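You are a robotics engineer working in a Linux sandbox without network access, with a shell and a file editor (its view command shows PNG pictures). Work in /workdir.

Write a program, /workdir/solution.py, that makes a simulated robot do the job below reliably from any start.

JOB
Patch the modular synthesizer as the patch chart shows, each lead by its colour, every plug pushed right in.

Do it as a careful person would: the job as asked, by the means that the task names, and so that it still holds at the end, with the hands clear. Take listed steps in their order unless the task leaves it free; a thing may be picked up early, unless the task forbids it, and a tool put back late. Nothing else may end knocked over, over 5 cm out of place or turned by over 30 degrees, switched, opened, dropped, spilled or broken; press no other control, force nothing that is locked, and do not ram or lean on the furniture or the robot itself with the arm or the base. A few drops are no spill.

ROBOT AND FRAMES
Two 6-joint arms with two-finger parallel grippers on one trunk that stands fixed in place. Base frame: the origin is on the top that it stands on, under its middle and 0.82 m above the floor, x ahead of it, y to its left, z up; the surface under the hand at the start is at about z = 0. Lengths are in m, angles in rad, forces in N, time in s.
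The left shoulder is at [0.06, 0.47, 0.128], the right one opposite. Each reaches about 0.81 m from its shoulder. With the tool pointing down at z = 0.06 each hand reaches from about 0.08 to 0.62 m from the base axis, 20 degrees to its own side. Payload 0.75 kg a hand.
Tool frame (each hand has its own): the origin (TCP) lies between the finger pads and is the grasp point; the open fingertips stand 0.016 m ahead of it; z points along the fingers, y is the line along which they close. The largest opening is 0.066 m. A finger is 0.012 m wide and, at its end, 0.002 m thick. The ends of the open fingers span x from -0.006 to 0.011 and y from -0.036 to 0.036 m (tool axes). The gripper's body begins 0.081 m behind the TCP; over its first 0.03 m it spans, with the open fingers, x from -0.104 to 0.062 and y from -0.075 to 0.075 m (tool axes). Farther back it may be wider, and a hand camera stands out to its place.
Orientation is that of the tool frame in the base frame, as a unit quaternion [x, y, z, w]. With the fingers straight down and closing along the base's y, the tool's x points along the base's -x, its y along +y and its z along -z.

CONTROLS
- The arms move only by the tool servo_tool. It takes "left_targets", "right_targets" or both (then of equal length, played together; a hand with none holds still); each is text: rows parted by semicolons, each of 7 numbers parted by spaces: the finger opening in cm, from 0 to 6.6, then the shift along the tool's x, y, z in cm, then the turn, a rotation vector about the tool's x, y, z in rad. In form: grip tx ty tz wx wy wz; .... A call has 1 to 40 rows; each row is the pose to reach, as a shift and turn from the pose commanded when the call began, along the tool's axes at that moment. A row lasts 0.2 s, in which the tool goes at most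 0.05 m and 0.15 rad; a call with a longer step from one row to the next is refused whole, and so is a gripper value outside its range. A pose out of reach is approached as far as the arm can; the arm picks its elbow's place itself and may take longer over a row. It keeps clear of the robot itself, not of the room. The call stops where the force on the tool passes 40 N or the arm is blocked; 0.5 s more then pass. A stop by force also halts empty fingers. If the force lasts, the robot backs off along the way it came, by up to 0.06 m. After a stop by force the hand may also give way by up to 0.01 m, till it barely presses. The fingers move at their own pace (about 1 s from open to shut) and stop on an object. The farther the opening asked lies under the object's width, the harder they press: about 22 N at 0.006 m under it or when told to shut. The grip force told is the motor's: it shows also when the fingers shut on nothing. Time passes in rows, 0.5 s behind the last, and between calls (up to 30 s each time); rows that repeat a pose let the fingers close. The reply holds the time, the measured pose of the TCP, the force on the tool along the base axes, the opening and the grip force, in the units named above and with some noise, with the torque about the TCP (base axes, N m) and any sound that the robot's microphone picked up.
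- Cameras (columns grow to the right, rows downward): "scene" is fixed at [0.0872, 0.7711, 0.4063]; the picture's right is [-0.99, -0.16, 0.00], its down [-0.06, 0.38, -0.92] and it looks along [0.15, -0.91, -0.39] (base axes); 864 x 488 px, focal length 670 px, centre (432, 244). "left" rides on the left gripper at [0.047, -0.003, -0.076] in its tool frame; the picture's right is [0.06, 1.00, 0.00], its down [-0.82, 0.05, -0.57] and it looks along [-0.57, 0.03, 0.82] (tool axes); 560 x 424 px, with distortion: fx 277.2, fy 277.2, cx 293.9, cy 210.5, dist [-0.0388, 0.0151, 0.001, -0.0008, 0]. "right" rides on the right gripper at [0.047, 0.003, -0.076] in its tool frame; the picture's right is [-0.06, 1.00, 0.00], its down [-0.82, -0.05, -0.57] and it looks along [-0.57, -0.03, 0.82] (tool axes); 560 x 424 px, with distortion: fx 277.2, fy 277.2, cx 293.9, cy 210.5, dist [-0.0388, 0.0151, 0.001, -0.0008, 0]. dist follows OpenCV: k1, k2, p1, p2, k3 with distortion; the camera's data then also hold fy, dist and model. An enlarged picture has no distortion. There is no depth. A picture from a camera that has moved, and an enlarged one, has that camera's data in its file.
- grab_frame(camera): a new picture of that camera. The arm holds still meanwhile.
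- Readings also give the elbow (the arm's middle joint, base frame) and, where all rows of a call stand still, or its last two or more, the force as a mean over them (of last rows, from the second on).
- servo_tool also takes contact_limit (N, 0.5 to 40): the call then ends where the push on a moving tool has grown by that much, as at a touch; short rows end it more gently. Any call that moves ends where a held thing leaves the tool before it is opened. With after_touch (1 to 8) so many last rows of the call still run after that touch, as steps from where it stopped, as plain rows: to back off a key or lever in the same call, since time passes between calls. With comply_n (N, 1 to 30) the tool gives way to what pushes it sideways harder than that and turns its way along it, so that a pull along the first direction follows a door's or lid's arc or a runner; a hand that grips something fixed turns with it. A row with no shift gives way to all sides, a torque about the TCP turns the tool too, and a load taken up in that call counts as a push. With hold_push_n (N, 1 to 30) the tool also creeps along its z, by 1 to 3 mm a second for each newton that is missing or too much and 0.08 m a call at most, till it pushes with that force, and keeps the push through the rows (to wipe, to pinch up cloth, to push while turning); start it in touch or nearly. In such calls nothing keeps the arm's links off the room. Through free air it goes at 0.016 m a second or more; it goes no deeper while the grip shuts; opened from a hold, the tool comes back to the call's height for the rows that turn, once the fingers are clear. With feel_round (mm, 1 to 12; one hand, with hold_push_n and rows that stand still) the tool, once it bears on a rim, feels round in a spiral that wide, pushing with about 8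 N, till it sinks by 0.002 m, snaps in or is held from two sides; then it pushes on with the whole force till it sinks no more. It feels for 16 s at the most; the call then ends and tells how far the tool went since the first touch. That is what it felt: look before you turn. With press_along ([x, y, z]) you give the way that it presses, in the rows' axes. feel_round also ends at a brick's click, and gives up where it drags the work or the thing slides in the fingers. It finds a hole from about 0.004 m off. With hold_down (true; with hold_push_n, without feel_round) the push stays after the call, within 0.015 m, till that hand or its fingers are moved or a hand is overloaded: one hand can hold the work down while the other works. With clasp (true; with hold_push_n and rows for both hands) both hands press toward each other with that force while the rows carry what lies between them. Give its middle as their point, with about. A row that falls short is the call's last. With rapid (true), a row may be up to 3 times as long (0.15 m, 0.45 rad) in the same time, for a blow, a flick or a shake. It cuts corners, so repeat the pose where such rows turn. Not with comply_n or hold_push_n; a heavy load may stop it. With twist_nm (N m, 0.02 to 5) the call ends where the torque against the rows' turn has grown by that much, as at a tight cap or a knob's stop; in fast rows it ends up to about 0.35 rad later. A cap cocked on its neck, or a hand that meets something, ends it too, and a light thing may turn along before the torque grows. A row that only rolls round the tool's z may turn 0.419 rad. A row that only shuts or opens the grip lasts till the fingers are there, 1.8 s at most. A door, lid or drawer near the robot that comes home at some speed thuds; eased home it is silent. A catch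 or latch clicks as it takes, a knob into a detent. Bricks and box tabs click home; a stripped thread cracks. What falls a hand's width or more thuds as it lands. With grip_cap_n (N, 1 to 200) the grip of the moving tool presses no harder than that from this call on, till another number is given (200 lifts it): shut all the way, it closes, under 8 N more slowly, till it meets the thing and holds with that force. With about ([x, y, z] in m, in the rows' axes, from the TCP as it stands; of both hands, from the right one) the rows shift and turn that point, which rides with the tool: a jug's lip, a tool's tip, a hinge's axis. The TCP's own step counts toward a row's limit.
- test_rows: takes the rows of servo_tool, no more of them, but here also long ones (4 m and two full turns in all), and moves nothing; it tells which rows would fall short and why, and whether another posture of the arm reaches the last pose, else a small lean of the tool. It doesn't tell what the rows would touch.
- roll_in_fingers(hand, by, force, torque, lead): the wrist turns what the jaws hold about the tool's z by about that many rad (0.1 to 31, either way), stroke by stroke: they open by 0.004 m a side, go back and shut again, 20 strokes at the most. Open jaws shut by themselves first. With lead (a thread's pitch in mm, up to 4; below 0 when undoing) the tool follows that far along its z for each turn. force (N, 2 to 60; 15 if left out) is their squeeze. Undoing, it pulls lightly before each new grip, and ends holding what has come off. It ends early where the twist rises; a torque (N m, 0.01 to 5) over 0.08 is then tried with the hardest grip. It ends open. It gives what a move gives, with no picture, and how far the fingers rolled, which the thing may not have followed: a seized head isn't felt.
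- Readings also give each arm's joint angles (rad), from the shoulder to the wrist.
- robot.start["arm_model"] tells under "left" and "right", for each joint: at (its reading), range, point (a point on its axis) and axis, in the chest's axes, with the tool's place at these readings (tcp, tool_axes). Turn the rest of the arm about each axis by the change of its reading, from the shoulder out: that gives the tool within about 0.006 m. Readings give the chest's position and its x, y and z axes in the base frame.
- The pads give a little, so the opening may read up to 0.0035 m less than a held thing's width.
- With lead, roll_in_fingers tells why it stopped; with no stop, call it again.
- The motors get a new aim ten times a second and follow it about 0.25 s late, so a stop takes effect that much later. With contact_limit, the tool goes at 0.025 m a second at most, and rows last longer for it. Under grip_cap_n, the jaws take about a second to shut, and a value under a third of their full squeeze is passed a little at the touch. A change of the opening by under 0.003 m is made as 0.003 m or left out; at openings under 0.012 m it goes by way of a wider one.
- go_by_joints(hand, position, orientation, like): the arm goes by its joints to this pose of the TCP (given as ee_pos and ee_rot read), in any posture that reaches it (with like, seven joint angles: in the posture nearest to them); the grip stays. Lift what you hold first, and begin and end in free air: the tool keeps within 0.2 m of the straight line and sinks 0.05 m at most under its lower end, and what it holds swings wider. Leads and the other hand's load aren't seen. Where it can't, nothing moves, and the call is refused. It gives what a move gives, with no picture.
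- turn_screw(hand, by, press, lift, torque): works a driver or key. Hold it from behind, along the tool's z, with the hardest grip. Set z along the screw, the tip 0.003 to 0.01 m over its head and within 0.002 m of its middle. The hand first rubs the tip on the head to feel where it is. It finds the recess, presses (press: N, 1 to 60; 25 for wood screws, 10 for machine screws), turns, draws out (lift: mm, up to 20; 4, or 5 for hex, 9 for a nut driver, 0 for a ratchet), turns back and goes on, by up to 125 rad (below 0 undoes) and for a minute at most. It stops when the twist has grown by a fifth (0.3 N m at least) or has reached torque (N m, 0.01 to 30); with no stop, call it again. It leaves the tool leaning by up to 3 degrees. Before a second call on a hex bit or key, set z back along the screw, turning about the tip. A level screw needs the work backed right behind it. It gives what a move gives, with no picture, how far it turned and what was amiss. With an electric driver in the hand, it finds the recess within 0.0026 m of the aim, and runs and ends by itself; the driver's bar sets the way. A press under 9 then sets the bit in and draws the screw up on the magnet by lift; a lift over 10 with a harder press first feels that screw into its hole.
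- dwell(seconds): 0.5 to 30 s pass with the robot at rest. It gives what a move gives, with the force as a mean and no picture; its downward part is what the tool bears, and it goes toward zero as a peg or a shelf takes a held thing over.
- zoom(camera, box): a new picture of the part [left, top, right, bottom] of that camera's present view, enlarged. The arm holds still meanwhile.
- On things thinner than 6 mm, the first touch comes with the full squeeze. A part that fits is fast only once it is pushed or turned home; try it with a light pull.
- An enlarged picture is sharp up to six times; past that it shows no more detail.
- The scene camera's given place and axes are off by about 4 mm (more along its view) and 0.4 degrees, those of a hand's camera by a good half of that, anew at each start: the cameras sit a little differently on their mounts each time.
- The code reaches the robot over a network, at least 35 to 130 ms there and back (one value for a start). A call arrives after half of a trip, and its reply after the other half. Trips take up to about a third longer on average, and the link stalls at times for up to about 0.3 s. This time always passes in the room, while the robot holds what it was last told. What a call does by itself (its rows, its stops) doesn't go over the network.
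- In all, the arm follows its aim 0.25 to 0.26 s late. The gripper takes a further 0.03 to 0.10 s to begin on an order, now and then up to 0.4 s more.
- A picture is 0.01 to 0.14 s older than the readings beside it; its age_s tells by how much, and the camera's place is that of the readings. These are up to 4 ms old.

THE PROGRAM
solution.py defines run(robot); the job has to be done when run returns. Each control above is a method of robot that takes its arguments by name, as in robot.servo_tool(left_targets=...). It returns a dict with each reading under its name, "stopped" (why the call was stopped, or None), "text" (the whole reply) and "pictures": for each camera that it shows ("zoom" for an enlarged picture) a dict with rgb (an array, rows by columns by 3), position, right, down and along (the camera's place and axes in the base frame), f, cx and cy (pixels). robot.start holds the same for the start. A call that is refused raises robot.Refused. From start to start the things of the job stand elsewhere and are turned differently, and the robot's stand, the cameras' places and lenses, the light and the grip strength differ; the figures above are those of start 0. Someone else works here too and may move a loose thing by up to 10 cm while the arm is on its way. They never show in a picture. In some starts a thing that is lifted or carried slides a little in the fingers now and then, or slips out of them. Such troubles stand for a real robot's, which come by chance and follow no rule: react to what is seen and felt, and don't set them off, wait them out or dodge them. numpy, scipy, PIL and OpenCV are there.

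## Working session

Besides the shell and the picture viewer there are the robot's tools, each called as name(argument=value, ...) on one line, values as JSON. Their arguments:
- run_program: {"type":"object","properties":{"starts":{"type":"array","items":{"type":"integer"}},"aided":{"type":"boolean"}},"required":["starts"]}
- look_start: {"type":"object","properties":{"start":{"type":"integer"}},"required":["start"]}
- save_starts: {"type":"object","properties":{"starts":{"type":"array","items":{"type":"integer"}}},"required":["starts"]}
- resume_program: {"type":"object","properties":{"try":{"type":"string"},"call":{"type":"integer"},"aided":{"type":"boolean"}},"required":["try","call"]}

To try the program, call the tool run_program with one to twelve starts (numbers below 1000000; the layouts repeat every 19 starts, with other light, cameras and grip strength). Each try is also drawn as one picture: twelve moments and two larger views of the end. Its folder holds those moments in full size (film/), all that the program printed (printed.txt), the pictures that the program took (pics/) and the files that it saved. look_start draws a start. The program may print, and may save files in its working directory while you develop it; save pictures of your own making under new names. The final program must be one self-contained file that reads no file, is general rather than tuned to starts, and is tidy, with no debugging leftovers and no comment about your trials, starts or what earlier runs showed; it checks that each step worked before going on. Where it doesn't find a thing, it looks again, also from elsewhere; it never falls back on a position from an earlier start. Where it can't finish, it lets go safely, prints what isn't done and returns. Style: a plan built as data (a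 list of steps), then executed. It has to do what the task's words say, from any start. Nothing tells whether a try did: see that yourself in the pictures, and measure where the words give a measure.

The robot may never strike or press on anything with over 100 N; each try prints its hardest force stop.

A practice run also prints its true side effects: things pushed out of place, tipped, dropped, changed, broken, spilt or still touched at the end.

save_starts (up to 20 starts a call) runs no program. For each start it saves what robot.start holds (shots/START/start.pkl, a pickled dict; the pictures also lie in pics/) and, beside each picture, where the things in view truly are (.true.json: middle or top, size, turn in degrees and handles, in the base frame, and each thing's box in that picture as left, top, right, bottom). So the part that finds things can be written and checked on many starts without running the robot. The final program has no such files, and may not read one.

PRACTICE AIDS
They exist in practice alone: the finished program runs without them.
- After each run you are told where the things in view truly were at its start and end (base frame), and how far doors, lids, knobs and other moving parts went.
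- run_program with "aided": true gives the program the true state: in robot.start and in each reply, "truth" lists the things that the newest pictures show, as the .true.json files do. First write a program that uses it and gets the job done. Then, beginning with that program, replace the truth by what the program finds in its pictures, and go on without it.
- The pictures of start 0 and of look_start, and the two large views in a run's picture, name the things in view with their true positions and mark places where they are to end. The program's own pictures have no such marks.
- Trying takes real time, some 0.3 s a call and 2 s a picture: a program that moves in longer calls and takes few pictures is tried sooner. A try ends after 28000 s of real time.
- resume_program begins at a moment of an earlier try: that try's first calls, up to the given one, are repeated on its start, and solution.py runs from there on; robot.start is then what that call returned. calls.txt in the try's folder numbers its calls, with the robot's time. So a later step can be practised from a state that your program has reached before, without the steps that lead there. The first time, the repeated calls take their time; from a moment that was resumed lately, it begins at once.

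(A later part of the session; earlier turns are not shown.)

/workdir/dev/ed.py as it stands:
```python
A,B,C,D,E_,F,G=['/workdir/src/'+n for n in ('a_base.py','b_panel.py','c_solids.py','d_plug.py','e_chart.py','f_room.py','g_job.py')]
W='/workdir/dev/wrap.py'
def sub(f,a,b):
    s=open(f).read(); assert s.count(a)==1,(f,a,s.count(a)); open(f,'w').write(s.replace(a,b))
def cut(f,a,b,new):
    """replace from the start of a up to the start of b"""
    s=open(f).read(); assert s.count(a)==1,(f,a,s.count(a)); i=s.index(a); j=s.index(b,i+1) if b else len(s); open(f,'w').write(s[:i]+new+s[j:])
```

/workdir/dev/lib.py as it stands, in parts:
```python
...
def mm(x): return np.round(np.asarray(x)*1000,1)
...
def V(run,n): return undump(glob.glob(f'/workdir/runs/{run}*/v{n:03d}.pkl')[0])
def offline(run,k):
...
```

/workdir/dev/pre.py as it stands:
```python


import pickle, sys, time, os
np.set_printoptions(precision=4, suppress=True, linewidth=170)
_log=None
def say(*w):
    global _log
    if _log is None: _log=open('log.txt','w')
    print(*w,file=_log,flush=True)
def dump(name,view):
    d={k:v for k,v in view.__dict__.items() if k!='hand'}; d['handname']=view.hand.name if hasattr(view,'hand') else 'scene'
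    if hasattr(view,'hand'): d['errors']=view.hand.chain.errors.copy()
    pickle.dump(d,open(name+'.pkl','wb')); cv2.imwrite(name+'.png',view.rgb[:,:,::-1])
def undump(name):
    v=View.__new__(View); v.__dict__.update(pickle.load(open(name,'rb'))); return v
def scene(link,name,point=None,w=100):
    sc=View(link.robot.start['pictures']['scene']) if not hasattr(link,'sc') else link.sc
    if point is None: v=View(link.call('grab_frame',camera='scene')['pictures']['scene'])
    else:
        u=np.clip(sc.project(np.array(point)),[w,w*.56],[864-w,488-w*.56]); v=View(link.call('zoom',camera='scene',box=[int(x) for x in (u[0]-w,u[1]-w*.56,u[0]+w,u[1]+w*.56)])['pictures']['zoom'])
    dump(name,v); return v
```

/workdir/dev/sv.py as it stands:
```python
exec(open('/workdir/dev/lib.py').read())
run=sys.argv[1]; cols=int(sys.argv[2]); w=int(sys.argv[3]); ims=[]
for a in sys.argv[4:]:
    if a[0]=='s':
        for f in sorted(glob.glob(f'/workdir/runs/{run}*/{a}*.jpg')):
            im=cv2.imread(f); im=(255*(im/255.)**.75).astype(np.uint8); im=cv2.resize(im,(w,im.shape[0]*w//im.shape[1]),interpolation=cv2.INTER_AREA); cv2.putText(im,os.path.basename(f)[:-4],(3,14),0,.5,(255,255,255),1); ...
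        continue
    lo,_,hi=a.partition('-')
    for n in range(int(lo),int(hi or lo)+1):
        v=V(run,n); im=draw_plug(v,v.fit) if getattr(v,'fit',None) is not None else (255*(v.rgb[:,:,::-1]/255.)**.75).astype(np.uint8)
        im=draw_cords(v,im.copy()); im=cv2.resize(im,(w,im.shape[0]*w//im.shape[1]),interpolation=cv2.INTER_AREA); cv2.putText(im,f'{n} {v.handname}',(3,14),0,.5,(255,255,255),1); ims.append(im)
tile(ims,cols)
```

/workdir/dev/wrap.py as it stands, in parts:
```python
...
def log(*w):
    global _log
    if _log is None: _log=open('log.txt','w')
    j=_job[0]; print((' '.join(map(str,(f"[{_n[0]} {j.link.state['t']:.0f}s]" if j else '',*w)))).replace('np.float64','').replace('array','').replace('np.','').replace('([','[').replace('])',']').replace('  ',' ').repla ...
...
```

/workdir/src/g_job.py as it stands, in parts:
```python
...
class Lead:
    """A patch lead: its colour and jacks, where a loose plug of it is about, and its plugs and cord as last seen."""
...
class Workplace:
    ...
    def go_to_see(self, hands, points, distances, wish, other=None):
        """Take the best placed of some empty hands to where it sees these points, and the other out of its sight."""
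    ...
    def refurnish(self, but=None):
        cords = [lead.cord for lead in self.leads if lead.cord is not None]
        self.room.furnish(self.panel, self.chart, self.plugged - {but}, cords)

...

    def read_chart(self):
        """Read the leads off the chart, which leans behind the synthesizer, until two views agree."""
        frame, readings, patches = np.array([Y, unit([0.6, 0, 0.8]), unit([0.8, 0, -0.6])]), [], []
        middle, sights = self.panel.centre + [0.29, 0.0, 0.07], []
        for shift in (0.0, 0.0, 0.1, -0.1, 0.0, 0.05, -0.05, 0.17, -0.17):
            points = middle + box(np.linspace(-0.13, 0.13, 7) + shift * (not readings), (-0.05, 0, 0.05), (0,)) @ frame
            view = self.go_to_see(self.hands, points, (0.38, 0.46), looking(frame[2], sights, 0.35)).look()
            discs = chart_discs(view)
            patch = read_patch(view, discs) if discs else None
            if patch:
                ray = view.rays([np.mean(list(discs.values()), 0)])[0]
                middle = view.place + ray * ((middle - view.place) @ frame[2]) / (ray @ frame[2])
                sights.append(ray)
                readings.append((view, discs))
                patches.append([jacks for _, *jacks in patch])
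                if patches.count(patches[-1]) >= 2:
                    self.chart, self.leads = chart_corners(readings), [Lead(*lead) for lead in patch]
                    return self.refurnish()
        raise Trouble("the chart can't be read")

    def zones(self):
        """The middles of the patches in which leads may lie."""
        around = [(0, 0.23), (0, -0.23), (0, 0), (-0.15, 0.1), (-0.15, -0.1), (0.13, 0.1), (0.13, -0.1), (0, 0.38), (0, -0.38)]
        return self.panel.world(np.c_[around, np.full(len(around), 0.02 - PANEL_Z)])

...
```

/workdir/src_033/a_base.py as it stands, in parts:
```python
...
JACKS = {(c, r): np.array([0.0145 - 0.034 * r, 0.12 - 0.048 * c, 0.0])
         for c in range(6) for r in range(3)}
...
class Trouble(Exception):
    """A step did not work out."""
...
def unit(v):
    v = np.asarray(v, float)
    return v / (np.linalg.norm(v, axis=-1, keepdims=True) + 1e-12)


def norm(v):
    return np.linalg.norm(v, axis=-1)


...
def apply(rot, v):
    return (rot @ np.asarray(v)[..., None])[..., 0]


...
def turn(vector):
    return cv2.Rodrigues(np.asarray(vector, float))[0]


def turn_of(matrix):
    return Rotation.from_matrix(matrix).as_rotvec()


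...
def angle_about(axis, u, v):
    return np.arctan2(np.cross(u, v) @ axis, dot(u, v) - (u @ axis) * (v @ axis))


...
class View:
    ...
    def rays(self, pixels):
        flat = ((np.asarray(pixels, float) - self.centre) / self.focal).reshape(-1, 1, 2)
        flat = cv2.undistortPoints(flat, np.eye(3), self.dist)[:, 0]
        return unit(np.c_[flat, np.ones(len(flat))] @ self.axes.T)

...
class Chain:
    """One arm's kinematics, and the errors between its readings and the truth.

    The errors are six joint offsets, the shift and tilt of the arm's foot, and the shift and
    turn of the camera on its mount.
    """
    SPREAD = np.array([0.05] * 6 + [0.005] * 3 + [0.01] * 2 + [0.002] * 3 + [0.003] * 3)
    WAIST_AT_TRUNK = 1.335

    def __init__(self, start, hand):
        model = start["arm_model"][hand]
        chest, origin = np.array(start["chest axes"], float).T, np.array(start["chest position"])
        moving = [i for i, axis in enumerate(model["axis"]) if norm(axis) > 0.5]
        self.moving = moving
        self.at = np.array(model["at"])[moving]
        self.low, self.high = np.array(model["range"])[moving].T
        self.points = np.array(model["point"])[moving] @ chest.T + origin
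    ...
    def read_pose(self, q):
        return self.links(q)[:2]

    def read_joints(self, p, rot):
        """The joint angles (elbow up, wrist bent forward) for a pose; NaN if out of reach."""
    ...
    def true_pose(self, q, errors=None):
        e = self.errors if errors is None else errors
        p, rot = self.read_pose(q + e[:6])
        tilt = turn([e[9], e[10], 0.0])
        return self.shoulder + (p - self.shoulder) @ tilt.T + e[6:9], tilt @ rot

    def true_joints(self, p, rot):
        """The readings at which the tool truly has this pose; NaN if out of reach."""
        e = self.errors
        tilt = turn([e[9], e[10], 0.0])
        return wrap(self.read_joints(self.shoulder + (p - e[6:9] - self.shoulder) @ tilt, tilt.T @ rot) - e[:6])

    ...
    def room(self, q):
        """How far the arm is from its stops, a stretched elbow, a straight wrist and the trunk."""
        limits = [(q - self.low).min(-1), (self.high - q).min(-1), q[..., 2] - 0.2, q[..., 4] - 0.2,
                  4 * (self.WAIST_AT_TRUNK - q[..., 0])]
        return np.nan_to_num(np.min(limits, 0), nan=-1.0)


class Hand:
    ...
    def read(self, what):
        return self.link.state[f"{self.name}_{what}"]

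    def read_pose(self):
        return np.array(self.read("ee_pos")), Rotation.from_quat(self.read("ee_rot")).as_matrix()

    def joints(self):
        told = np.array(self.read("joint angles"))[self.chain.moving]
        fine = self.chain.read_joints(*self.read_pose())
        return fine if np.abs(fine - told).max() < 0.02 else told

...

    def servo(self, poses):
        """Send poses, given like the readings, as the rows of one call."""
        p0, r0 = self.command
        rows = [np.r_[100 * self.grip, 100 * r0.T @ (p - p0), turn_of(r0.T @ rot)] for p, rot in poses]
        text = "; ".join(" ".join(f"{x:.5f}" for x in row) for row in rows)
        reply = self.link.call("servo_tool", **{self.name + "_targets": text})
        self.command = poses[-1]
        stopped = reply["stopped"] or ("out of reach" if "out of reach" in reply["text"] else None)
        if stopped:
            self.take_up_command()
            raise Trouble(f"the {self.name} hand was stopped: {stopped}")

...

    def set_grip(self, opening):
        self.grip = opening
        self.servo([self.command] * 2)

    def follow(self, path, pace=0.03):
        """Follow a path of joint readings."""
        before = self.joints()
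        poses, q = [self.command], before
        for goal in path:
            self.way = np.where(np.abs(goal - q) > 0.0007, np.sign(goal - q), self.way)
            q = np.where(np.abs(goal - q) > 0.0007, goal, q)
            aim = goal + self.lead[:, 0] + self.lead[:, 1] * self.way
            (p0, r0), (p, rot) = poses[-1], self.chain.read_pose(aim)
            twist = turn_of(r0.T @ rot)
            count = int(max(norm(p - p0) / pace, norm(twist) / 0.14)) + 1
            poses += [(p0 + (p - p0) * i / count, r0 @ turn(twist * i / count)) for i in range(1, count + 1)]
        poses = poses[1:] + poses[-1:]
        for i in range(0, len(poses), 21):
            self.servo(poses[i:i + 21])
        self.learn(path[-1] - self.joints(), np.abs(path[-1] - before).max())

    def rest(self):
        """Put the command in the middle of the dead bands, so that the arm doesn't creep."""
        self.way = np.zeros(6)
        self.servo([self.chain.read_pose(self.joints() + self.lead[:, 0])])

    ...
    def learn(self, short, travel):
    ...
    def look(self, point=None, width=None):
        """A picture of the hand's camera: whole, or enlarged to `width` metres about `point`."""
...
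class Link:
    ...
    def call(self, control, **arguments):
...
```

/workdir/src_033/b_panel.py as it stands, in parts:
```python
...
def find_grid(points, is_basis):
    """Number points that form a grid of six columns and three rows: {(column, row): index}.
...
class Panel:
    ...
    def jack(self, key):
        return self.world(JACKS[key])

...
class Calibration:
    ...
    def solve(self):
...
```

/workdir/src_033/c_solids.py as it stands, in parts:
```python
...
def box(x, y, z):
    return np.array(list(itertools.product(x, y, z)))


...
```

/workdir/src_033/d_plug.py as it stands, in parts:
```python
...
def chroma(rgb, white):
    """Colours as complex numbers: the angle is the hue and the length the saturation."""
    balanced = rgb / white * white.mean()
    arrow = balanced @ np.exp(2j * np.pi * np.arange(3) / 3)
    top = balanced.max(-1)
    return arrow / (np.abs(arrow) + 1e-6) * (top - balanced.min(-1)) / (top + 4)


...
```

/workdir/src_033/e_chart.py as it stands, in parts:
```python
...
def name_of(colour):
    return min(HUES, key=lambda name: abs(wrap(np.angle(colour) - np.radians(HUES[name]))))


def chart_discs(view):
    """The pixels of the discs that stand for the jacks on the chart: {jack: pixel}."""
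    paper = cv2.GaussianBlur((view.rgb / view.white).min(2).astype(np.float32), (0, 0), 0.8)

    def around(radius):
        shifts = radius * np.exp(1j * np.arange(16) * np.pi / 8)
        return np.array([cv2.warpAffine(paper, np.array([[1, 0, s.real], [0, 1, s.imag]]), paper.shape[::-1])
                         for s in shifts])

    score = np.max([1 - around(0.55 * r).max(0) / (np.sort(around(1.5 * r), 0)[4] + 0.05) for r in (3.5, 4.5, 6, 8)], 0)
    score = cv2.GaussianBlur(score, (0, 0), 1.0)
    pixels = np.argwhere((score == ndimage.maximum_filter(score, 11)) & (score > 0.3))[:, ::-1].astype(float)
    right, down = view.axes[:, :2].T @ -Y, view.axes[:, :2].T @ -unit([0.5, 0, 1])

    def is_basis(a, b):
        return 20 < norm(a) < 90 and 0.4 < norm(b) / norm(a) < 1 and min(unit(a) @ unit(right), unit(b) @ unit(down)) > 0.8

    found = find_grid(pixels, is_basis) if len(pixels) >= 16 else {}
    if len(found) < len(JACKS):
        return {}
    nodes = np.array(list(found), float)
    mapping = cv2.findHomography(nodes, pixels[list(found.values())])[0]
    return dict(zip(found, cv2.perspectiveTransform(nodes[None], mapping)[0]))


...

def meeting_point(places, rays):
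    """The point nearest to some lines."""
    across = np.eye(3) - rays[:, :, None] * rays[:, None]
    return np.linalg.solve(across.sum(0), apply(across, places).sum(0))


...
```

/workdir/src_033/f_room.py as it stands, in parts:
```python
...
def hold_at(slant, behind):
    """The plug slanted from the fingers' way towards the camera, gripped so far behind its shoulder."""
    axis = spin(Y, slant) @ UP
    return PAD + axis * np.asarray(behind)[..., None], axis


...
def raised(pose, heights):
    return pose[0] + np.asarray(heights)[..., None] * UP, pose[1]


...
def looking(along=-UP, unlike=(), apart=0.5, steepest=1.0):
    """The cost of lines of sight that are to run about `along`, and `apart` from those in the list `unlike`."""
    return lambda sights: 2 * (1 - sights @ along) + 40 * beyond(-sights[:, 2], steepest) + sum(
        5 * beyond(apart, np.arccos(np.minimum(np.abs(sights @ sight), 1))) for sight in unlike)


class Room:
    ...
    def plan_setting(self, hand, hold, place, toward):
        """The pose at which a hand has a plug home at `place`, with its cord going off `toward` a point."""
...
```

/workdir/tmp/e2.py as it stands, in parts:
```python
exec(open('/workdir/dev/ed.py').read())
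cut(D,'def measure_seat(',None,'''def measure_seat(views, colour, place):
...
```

View /workdir/tmp/m.png

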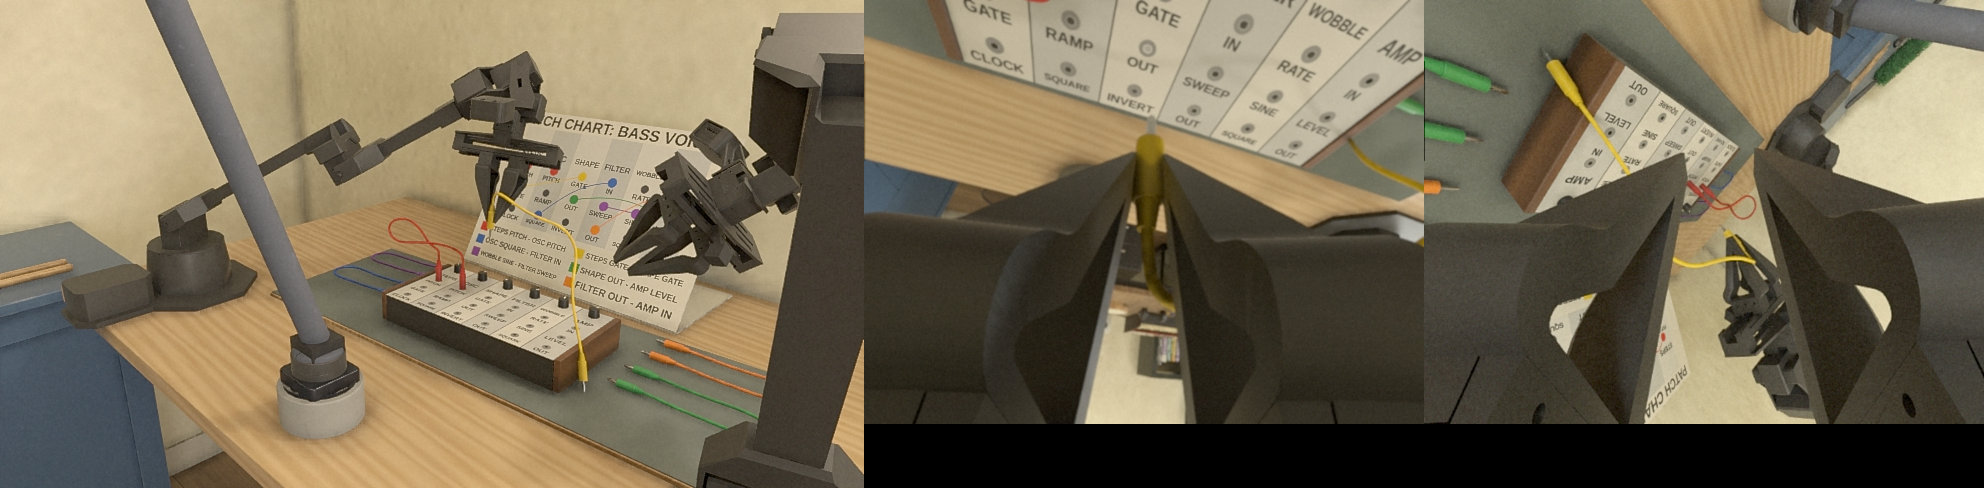

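```bash
cd /workdir && cat > tmp/t.py <<'EOF'
exec(open('/workdir/dev/lib.py').read())
j=offline('034_start15',2)
for h in j.hands:
    c=h.chain; a=c.axes; _,s,e,_,w,_=c.points
    now=angle_about(a[2],e-s,w-e); print('straight at',c.at[2]-now, norm(e-s),norm(w-e), np.round(c.errors[:6],3))
h=j.hands[0]; q=np.array([0.951, 1.033, 0.075, 0.49, 2.183, -1.599]); print(h.chain.read_joints(*h.chain.read_pose(q)), h.chain.true_pose(q))
hold=hold_at(UPRIGHT,ON_BARREL)
pose,cost=j.room.plan_setting(h,hold,j.panel.jack((2,0)),np.array([.2,-.25,0.02])); print(pose,cost)
for z in np.arange(0,.25,.03): print(round(z,2),h.chain.true_joints(*raised(pose,z)))
EOF
python3 tmp/t.py
```

```text
straight at 0.19574080764150104 0.3059126345870664 0.3000280653538932 [ 0.008  0.001  0.     0.024 -0.02   0.007]
straight at 0.19585474697133387 0.30586045837930737 0.29996109747765626 [-0.025  0.001 -0.005  0.028  0.066  0.013]
[ 0.9511  0.9099  0.3231  0.4546  2.0715 -1.6659] (array([ 0.2921, -0.0017,  0.1854]), array([[ 0.8452,  0.3089, -0.436 ],
       [ 0.3006, -0.9495, -0.09  ],
       [-0.4418, -0.055 , -0.8954]]))
(array([0.293 , 0.0018, 0.0788]), array([[ 0.8502,  0.342 , -0.4003],
       [ 0.3094, -0.9397, -0.1457],
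       [-0.4259,  0.    , -0.9048]])) 0.5134192837092341
0.0 [ 0.945   0.7343  1.0071  0.3988  1.5487 -1.8925]
0.03 [ 0.945   0.7166  0.9385  0.3987  1.6274 -1.8571]
0.06 [ 0.945   0.7111  0.8484  0.4019  1.7145 -1.8176]
0.09 [ 0.945   0.7227  0.7271  0.4099  1.8143 -1.7712]
0.12 [ 0.945   0.7662  0.5452  0.4274  1.9394 -1.7095]
0.15 [0.9451    nan    nan    nan    nan    nan]
0.18 [0.9451    nan    nan    nan    nan    nan]
0.21 [0.9451    nan    nan    nan    nan    nan]
0.24 [0.9451    nan    nan    nan    nan    nan]
```

```bash
cd /workdir && python3 - <<'EOF'
exec(open('/workdir/dev/ed.py').read())
sub(A,"    WAIST_AT_TRUNK = 1.335\n","    WAIST_AT_TRUNK, STRAIGHT_ELBOW = 1.335, 0.196\n")
sub(A,'''        limits = [(q - self.low).min(-1), (self.high - q).min(-1), q[..., 2] - 0.2, q[..., 4] - 0.2,
                  4 * (self.WAIST_AT_TRUNK - q[..., 0])]''','''        limits = [(q - self.low).min(-1), (self.high - q).min(-1), q[..., 2] - self.STRAIGHT_ELBOW - 0.16,
                  q[..., 4] - 0.2, 4 * (self.WAIST_AT_TRUNK - q[..., 0])]''')
cut(A,'    def servo(self, poses):','    def set_grip(self','''    def servo(self, poses, pace=0.04):
        """Go through some poses, given like the readings, by at most `pace` a row."""
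        steps = [self.command]
        for p, rot in poses:
            p0, r0 = steps[-1]
            twist = turn_of(r0.T @ rot)
            count = int(max(norm(p - p0) / pace, norm(twist) / 0.14)) + 1
            steps += [(p0 + (p - p0) * i / count, r0 @ turn(twist * i / count)) for i in range(1, count + 1)]
        for i in range(1, len(steps), 21):
            self.send(steps[i:i + 21])

    def send(self, poses):
        p0, r0 = self.command
        rows = [np.r_[100 * self.grip, 100 * r0.T @ (p - p0), turn_of(r0.T @ rot)] for p, rot in poses]
        text = "; ".join(" ".join(f"{x:.5f}" for x in row) for row in rows)
        reply = self.link.call("servo_tool", **{self.name + "_targets": text})
        self.command = poses[-1]
        stopped = reply["stopped"] or ("out of reach" if "out of reach" in reply["text"] else None)
        if self.joints()[2] < self.chain.STRAIGHT_ELBOW - 0.03:
            stopped = "its elbow bent the wrong way"
        if stopped:
            self.take_up_command()
            raise Trouble(f"the {self.name} hand was stopped: {stopped}")

    def take_up_command(self):
        """Give the present pose as an absolute command, so that the command is known again and the elbow is up."""
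        self.command, self.way = self.read_pose(), np.zeros(6)
        p, rot = self.chain.read_pose(self.joints() + self.lead[:, 0])
        like, elbow = list(self.read("joint angles")), self.chain.moving[2]
        like[elbow] = max(like[elbow], 0.8)
        try:
            self.link.call("go_by_joints", hand=self.name, position=list(p), like=like,
                           orientation=list(Rotation.from_matrix(rot).as_quat()))
            self.command = p, rot
        except Trouble:
            self.doubt[:, 0, 0] += (2 * self.HALF_BAND) ** 2

''')
cut(A,'    def follow(self','    def rest(self','''    def follow(self, path, pace=0.03):
        """Follow a path of joint readings."""
        q, before, poses = self.joints(), self.joints(), []
        for goal in path:
            self.way = np.where(np.abs(goal - q) > 0.0007, np.sign(goal - q), self.way)
            q = np.where(np.abs(goal - q) > 0.0007, goal, q)
            poses.append(self.chain.read_pose(goal + self.lead[:, 0] + self.lead[:, 1] * self.way))
        self.servo(poses + poses[-1:], pace)
        self.learn(path[-1] - self.joints(), np.abs(path[-1] - before).max())

''')
sub(E_,'''    """The pixels of the discs that stand for the jacks on the chart: {jack: pixel}."""''','''    """The pixels of the discs that stand for the jacks on the chart, and the colours of those in sight."""''')
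cut(E_,"    found = find_grid(pixels, is_basis) if len","def meeting_point",'''    found = find_grid(pixels, is_basis) if len(pixels) >= 15 else {}
    if len(found) < 15:
        return {}, {}
    mapping = cv2.findHomography(np.array(list(found), float), pixels[list(found.values())])[0]
    discs = dict(zip(JACKS, cv2.perspectiveTransform(np.array([list(JACKS)], float), mapping)[0]))
    smooth = cv2.GaussianBlur(view.rgb.astype(np.float32), (0, 0), 1.0)
    return discs, {jack: chroma(cv2.getRectSubPix(smooth, (1, 1), tuple(discs[jack]))[0, 0], view.white) for jack in found}


def read_patch(sightings):
    """The leads that the chart shows, as (colour, jack, jack), from the colours of its discs in some views.

    None unless two views agree on each disc, and the coloured discs pair up.
    """
    colours = {}
    for jack in JACKS:
        seen = [sighting[jack] for sighting in sightings if jack in sighting]
        alike = [(a, b) for a, b in itertools.combinations(seen, 2) if abs(a - b) < 0.2]
        if not alike:
            return None
        colours[jack] = np.mean(alike)
    jacks = sorted(jack for jack in colours if abs(colours[jack]) > 0.3)
    partner = {a: min((b for b in jacks if b != a), key=lambda b: abs(np.angle(colours[a] / colours[b])), default=None)
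               for a in jacks}
    if not jacks or any(partner.get(b) != a or abs(np.angle(colours[a] / colours[b])) > 0.2 for a, b in partner.items()):
        return None
    return [((colours[a] + colours[b]) / 2, a, b) for a, b in partner.items() if a < b]


''')
cut(G,'    def read_chart(self):','    def zones(self)','''    def read_chart(self):
        """Read the leads off the chart, which leans behind the synthesizer."""
        frame, readings, sightings = np.array([Y, unit([0.6, 0, 0.8]), unit([0.8, 0, -0.6])]), [], []
        middle, sights = self.panel.centre + [0.29, 0.0, 0.07], []
        for shift in (0.0, 0.0, 0.1, -0.1, 0.0, 0.05, -0.05, 0.17, -0.17):
            points = middle + box(np.linspace(-0.13, 0.13, 7) + shift * (not readings), (-0.05, 0, 0.05), (0,)) @ frame
            view = self.go_to_see(self.hands, points, (0.38, 0.46), looking(frame[2], sights[:2], 0.35)).look()
            discs, colours = chart_discs(view)
            if not discs:
                continue
            readings.append((view, discs))
            sightings.append(colours)
            sights.append(view.rays([np.mean(list(discs.values()), 0)])[0])
            middle = nearest_point([view.place for view, _ in readings], sights, middle)
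            patch = read_patch(sightings)
            if patch:
                self.chart, self.leads = chart_corners(readings, middle), [Lead(*lead) for lead in patch]
                return self.refurnish()
        raise Trouble("the chart can't be read")

''')
cut(E_,"def meeting_point",None,'''def nearest_point(places, rays, guess):
    """The point nearest to some lines; the guess settles what they leave open."""
    across = np.eye(3) - np.einsum("ni,nj->nij", rays, rays)
    return guess + np.linalg.solve(across.sum(0) + 1e-3 * np.eye(3), apply(across, places - guess).sum(0))


def chart_corners(readings, middle):
    """The corners of a box round the chart, from its discs as seen in several views."""
    places = [view.place for view, _ in readings]
    discs = np.array([nearest_point(places, [view.rays([pixels[jack]])[0] for view, pixels in readings], middle)
                      for jack in JACKS])
    across, down, _ = np.linalg.lstsq(np.c_[np.array(list(JACKS)), np.ones(len(JACKS))], discs, rcond=None)[0]
    back = unit(np.cross(across, down))
    return discs.mean(0) + box((-3.8, 3.8), (-4.2, 5.0), (-0.003, 0.08)) @ np.array([across, down, back])
''')
EOF
cat > tmp/t.py <<'EOF'
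exec(open('/workdir/dev/lib.py').read())
import re
for run in sorted(glob.glob('/workdir/runs/0[23][4579]_start*'))[0:]:
    name=os.path.basename(run)
    if not os.path.exists(run+'/state00.pkl'): continue
    try: j=offline(name,0)
    except Exception as e: print(name,e); continue
    first=int(re.search(r'search \w+ \[(\d+)',open(run+'/log.txt').read()).group(1))
    readings,sightings,sights=[],[],[]; middle=j.panel.centre+[0.29,0,.07]; out=[]
    for n in range(18,first):
        v=V(name,n); v.white=[h.white for h in j.hands if h.name==v.handname][0]; d,c=chart_discs(v); out.append(len(c))
        if not d: continue
        readings.append((v,d)); sightings.append(c); sights.append(v.rays([np.mean(list(d.values()),0)])[0])
        middle=nearest_point([w.place for w,_ in readings],sights,middle)
        p=read_patch(sightings)
        if p: break
    print(name,out,mm(middle-j.panel.centre).round(),p and [(name_of(c),round(abs(c),2),a,b) for c,a,b in p]==[(l.name,round(abs(c),2),*l.jacks) for l,(c,_,_) in zip(j.leads,p)], p and np.round([abs(c-l.colour) for l,(c,_,_) in zip(j.leads,p)],2), p and mm(np.abs(chart_corners(readings,middle)-j.chart).max()))
EOF
python3 tmp/t.py
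```

```text
025_start24 [0, 18, 18] [297.  16.  77.] True [0.   0.   0.01 0.   0.01 0.  ] 0.7
025_start26 [15, 16, 0, 0, 18, 18] [270.  26.  70.] True [0.01 0.01 0.   0.01 0.01 0.02] 1.0
027_start22 [17, 18, 17] [266.  84.  76.] True [0.01 0.   0.01 0.01 0.01 0.02] 2.6
027_start25 [0, 18, 17, 18] [272. -77.  77.] True [0.01 0.01 0.01 0.02 0.01 0.02] 1.2
027_start30 [0, 0, 18, 18] [263. 138.  88.] None None None
027_start31 [17, 18, 18] [294.  31.  70.] True [0.03 0.02 0.01 0.01 0.   0.01] 1.0
029_start13 [0, 18, 18] [291. -45.  79.] True [0.01 0.01 0.01 0.01 0.01 0.01] 0.6
029_start14 [17, 18, 17, 18] [286.  56.  75.] True [0.03 0.04 0.01 0.03 0.01 0.04] 3.2
029_start8 [18, 0, 18] [285. -17.  79.] True [0.01 0.   0.02 0.01 0.01 0.01] 2.4
029_start9 [18, 16, 18] [291.  19.  69.] True [0.01 0.   0.   0.01 0.   0.  ] 2.4
034_start15 [18, 15, 18] [286.  34.  76.] True [0.01 0.01 0.   0.02 0.01 0.03] 1.5
034_start16 [17, 17, 16, 15, 17, 18] [263.  74.  84.] True [0.01 0.   0.   0.   0.   0.01] 2.1
034_start17 [15, 18, 17] [275. -87.  81.] True [0.   0.01 0.01 0.02 0.   0.04] 3.0
034_start18 [18, 17, 18] [290.  28.  74.] True [0.02 0.03 0.02 0.01 0.01 0.02] 3.5
```

```bash
cd /workdir && sed -n '296,312p;498,560p' runs/034_start16/log.txt | cut -c1-190
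```

```text
[997 1601s]  push ((4.2),[1.3,8.7,20.5]
[1000 1602s]  seat purple [170,171] 3.8
[1000 1602s]  measure [170,171] ([265.,-87.,57.7],[ 0.,0.03,-1. ],'d',[-0.2,-0.4,-0.1],[0.84,0.65])
[1005 1609s]  push ((3.5),[0.2,1.7,15.4]
[1008 1610s]  seat purple [172,173] 4.1
[1008 1610s]  measure [172,173] ([265.3,-87.1,57.9],[-0.,0.01,-1. ],'d',[-0.1,-0.6,-0.2],[0.86,0.62])
[1013 1617s]  push ((3.5),[2.7,4.5,18.4]
[1016 1618s]  seat purple [174,175] 3.9
[1016 1618s]  measure [174,175] ([265.1,-87.4,57.8],[ 0.,0.02,-1. ],'d',[-0.1,-0.5,-0.1],[0.92,0.62])
[1021 1625s]  push ((3.3),[1.6,7.7,19.8]
[1024 1625s]  seat purple [176,177] 3.8
[1024 1625s]  measure [176,177] ([265.3,-87.4,57.7],[ 0.,0.02,-1. ],'d',[-0.1,-0.6,-0.1],[0.84,0.67])
[1024 1625s] draw_out right purple (3,1)
[1026 1630s] lay_down right purple
[1031 1638s] SAY purple lead,jack (3,1): the purple plug jams in jack (3,1); trying again
[1031 1638s] recover purple (3,1)
[1034 1641s] survey
[1587 2525s]  measure [265,266] ([231.1,-87.4,55. ],[-0.06,-0.07,-1. ],'d',[ 0.,0.7,-4.2],[0.53,0.47])
[1592 2532s]  push ((0.7),[2.7,16.5,16.1]
[1595 2532s]  seat orange [267,268] 5.3
[1595 2532s]  search orange [267,268] [[230.0,-89.0,57.0],[0.0,-0.0,-1.0],0.56)]
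[1595 2532s]  measure [267,268] ([229.5,-91.3,58.7],[-0.03,-0.16,-0.99],'d',[-1.6,-2.9,-0.7],[0.36,0.68])
[1600 2540s]  push ((4.2),[1.0,2.3,18.5]
[1603 2540s]  seat orange [269,270] 5.7
[1603 2540s]  search orange [269,270] [[232.0,-88.0,58.0],[-0.0,0.1,-1.0],0.58)]
[1603 2540s]  measure [269,270] ([231.2,-89.7,59.1],[ 0.01,-0.01,-1. ],'d',[ 0.1,-1.6,-0.7],[0.42,0.9 ])
[1608 2547s]  push ((4.7),[-3.5,-1.3,21.5]
[1611 2548s]  seat orange [271,272] 5.8
[1611 2548s]  search orange [271,272] [[232.0,-88.0,57.0],[-0.0,0.1,-1.0],0.56)]
[1611 2548s]  measure [271,272] ([231.,-89.4,58.8],[-0.,-0.,-1.],'d',[-0.1,-1.3,-1. ],[0.44,0.86])
[1611 2548s] draw_out right orange (3,2)
[1613 2553s] lay_down right orange
[1619 2565s] SAY orange lead,jack (3,2): the orange plug jams in jack (3,2); trying again
[1619 2565s] recover orange (3,2)
[1622 2568s] survey
[1633 2591s]  place_panel (True,[284.2,-63.8,-5.3])
[1633 2591s]  trace red [273,274,275] 2 0.53 zmax 136.0 mid [401. 50. 127.]
[1633 2591s]  trace yellow [273,274,275] 2 0.28 zmax 117.2 mid [265. 74. 53.]
[1633 2591s]  trace blue [273,274,275] 2 0.21 zmax 118.8 mid [241. -23. 105.]
[1633 2591s]  trace purple [273,274,275] 2 0.3 zmax 102.5 mid [ 270. -118.  94.]
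[1633 2591s]  search orange [273,274,275] [[219.0,-322.0,14.0],[-1.0,0.0,0.1],0.82)]
[1633 2591s]  trace orange [273,274,275] 2 0.64 zmax 103.4 mid [ 289. -289.  31.]
[1633 2591s] pick_up orange (3,2)
[1633 2591s]  grasp left None {'left': (1.6),'right': (1.5)}
[1633 2591s]  grasp right ((2.7),'[-5.2 0. 11.5][90. 0.]',(0.024)) {'left': (1.6),'right': (1.5)}
[1641 2610s]  measure [277,276] ([ 218.4,-321., 13. ],[-1.,0.04,0.02],'d',[-0.4,1.2,-0.5],[0.93,0.97])
[1641 2610s]  grasp left None {'left': (1.6),'right': (1.5)}
[1641 2610s]  grasp right ((2.5),'[-5.2 0. 11.5][90. 0.]',(0.024)) {'left': (1.6),'right': (1.5)}
[1650 2620s]  close_on ('right','[-5.2 0. 11.5][90. 0.]','w',0.0019,'at',[ 213.1,-319.4, 24.7],'z',[-0.01,0.,-1. ],'err',[-0.3,1.5,0.1])
[1652 2622s] hand_over right orange (3,2)
[1663 2643s]  measure [278,279] ([ 217.3,-122.3,217.7],[-0.37,-0.84,-0.4 ],'d',[ 0.6,-0.1,-0.7],[0.93,0.75])
[1669 2650s]  miss left [ 0.2 -0.2 -1.9]
[1674 2656s]  close_on ('left','[ 8.8 0. 23.3][25. 0.]','w',0.0086,'at',[ 224.9,-101.6,228.1],'z',[ 0.,-0.8,-0.6],'err',[-0.1,-0.2,-0.5])
[1678 2659s] set_plug left orange (3,2)
[1688 2674s]  search orange [281,282] [[230.0,-88.0,72.0],[-0.0,0.0,-1.0],0.73),[235.0,-84.0,110.0],[0.1,0.1,1.0],0.56)]
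[1688 2674s]  measure [281,282] ([230.6,-86.8,75.7],[-0.01,0.04,-1. ],'d',[ 0.5,-0.6,3. ],[0.39,0.9 ])
[1688 2674s]  pin [281,282] False dtip [-0.7 0.7 -1.9] [0.4 0.9] [1. 0.6] shift [[ 0.3,-0. ],[ 0.3,-0. ]]
[1692 2685s]  measure [281,282,283] ([231.7,-86.6,76.6],[ 0.03,0.14,-0.99],'d',[ 1.5,-0.4,3.9],[0.31,0.82,0.59])
[1692 2685s]  pin [281,282,283] True dtip [-2. -0.7 -2.9] [0.3 0.9 0.7] [0.7 0.6 0.6] shift [[ 0.3,-0. ],[ 0.3,-0. ]]
[1692 2685s]  sight_pin ('left','[ 8.6 0.2 22.1][27. -0.]')
[1702 2702s]  sink [231.1 -87.6 55.9] [231.3 -87.5 53.1]
[1704 2704s]  push ((10.6),[1.0,-2.8,5.9]
[1704 2704s]  enter (True,(10.6),[1.0,-2.8,5.9],'x',[-0.23,0.86,-0.45])
[1708 2709s]  push ((-0.3),[0.9,-5.5,16.0]
[1711 2710s]  seat orange [284,285] 1.2
[1711 2710s]  search orange [284,285] [[232.0,-91.0,56.0],[-0.0,-0.0,-1.0],0.65)]
[1711 2710s]  measure [284,285] ([230.1,-85.9,53.7],[-0.08,0.21,-0.97],'d',[-0.9,1.5,-1.5],[0.44,0.58])
[1711 2710s] SAY orange lead,jack (3,2): servo_tool was refused: row 1 steps farther than a row can; nothing moved; trying again
[1711 2710s] recover orange (3,2)
[1714 2715s] survey
[1727 2744s]  place_panel (True,[284.2,-63.8,-5.3])
[1727 2744s]  trace red [286,287,288] 2 0.65 zmax 139.3 mid [404. 47. 131.]
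[1727 2744s]  trace yellow [286,287,288] 2 0.47 zmax 119.6 mid [278. 68. 44.]
[1727 2744s]  trace blue [286,287,288] 2 -0.0 zmax 104.3 mid [216. -97. 81.]
[1727 2744s]  trace purple [286,287,288] 2 0.09 zmax 110.7 mid [ 264. -135.  97.]
[1727 2744s]  trace orange [286,287,288] 2 0.53 zmax 147.4 mid [ 184. -190. 136.]
[1730 2752s]  trace blue [286,287,288,289] 2 -0.02 zmax 104.8 mid [218. -98. 78.]
[1730 2752s]  trace purple [286,287,288,289] 2 0.02 zmax 109.9 mid [ 265. -135.  89.]
[1733 2759s]  trace blue [286,287,288,289,290] 2 -0.06 zmax 105.2 mid [216. -94. 87.]
[1733 2759s]  trace purple [286,287,288,289,290] 2 0.14 zmax 113.3 mid [321. -36. 82.]
```

```bash
cd /workdir && sed -n '560,575p;655,760p' runs/034_start16/log.txt | grep -v "  trace\|  grasp\|  search" | cut -c1-170; python3 dev/sv.py 034_start16 4 480 170-171 176-177 267-272 284-285
```

```text
[1733 2759s] press_again orange (3,2)
[1733 2759s] examine orange (3,2)
[1741 2780s]  seat orange [291,292] 0.1
[1741 2780s] survey
[1753 2809s]  place_panel (True,[284.2,-63.8,-5.3])
[1760 2825s] tidy
[1965 3194s]  measure [328,329] ([ 226.5,-115.7,235.5],[-0.95,-0.3,-0.01],'d',[-0.5,0.5,-1.8],[0.73,0.88])
[1973 3203s]  miss left [-0.  0.7 -3.6]
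[1978 3209s]  close_on ('left','[ 8.8 0. 23.3][25. 0.]','w',0.0086,'at',[ 249.1,-106.3,236.4],'z',[-0.75,-0.63,-0.22],'err',[-0.5,0.4,-0.5])
[1982 3213s] set_plug left green (2,1)
[1991 3226s]  measure [331,332] ([264.,-41.5,74.3],[-0.04,0.03,-1. ],'d',[ 0.3,-0.8,1.5],[0.83,0.79])
[1991 3226s]  pin [331,332] True dtip [0.1 0.1 0. ] [0.9 0.8] [0.9 0.6] shift [[ 0.5,-0.3],[ 0.5,-0.3]]
[1991 3226s]  sight_pin ('left','[ 7.4 -0.1 22.2][27. -1.]')
[2001 3242s]  sink [265.9 -40.5 58.1] [265.4 -39.  52.7]
[2003 3244s]  push ((6.2),[-0.2,-0.6,6.6]
[2003 3244s]  enter (True,(6.2),[-0.2,-0.6,6.6],'x',[-0.44,0.77,-0.46])
[2006 3248s]  push ((-0.1),[2.2,-6.9,11.7]
[2009 3249s]  seat green [333,334] -0.0
[2014 3253s]  seat green [335,336] -0.3
[2015 3253s] survey
[2027 3281s]  place_panel (True,[284.2,-63.8,-5.3])
[2035 3304s] tidy
[2035 3304s] inspect
[2042 3317s]  seat red [342,343] 0.5
[2042 3317s]  seat red [342,343] -0.1
[2042 3317s]  seat yellow [342,343] 0.3
[2042 3317s]  seat blue [342,343] -0.1
[2042 3317s] examine red (0,0)
[2048 3329s]  seat red [344,345] 0.1
[2055 3342s]  seat yellow [346,347] -0.7
[2055 3342s]  seat green [346,347] -0.7
[2055 3342s]  seat purple [346,347] -0.5
[2055 3342s]  seat orange [346,347] -0.5
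[2061 3353s]  seat green [348,349] -0.4
[2061 3353s]  seat purple [348,349] -0.1
[2061 3353s]  seat orange [348,349] 0.0
[2061 3353s] STATE 12 call 2061
[2061 3353s] plug_in blue (3,0)
[2061 3353s] press_again blue (3,0)
[2061 3353s] examine blue (3,0)
[2069 3370s]  seat blue [350,351] None
[2073 3381s]  seat blue [350,351,352] None
[2077 3389s]  seat blue [350,351,352,353] None
[2081 3399s]  seat blue [350,351,352,353,354] None
[2081 3399s]  measure [350,351,352,353,354] None
[2081 3399s] SAY blue lead,jack (3,0): jack (3,0) has no plug in it; trying again
[2081 3399s] recover blue (3,0)
[2081 3399s] survey
[2092 3426s]  place_panel (True,[284.2,-63.8,-5.3])
[2098 3443s] pick_up blue (3,0)
[2098 3443s] locate blue
[2115 3486s]  measure [363,362] ([331.1,-10.1,59.6],[0.2,0.98,0. ],'d',[ 0.1,-2.,1. ],[0.85,0.88])
[2115 3486s] pull_free blue
[2128 3517s]  measure [364,365,366] None
[2135 3534s]  cord width left 0.0029 4.3 [239.6 -27.3 96.4] [-0.17 -0.24 -0.95]
[2136 3537s] REPLY stopped in row 16 (left hand): the arm was blocked; the commanded pose is now the measured one ['stops so far: 1','stopped in row 16 (left hand): the a
[2137 3538s] SAY blue lead,jack (3,0): the left hand was stopped: stopped in row 16 (left hand): the arm was blocked; the commanded pose is now the measured one; trying a
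[2137 3538s] recover blue (3,0)
[2140 3542s] survey
[2151 3567s]  place_panel (True,[277.5,-50.3,-32.1])
[2158 3588s] pick_up blue (3,0)
[2158 3588s] locate blue
```

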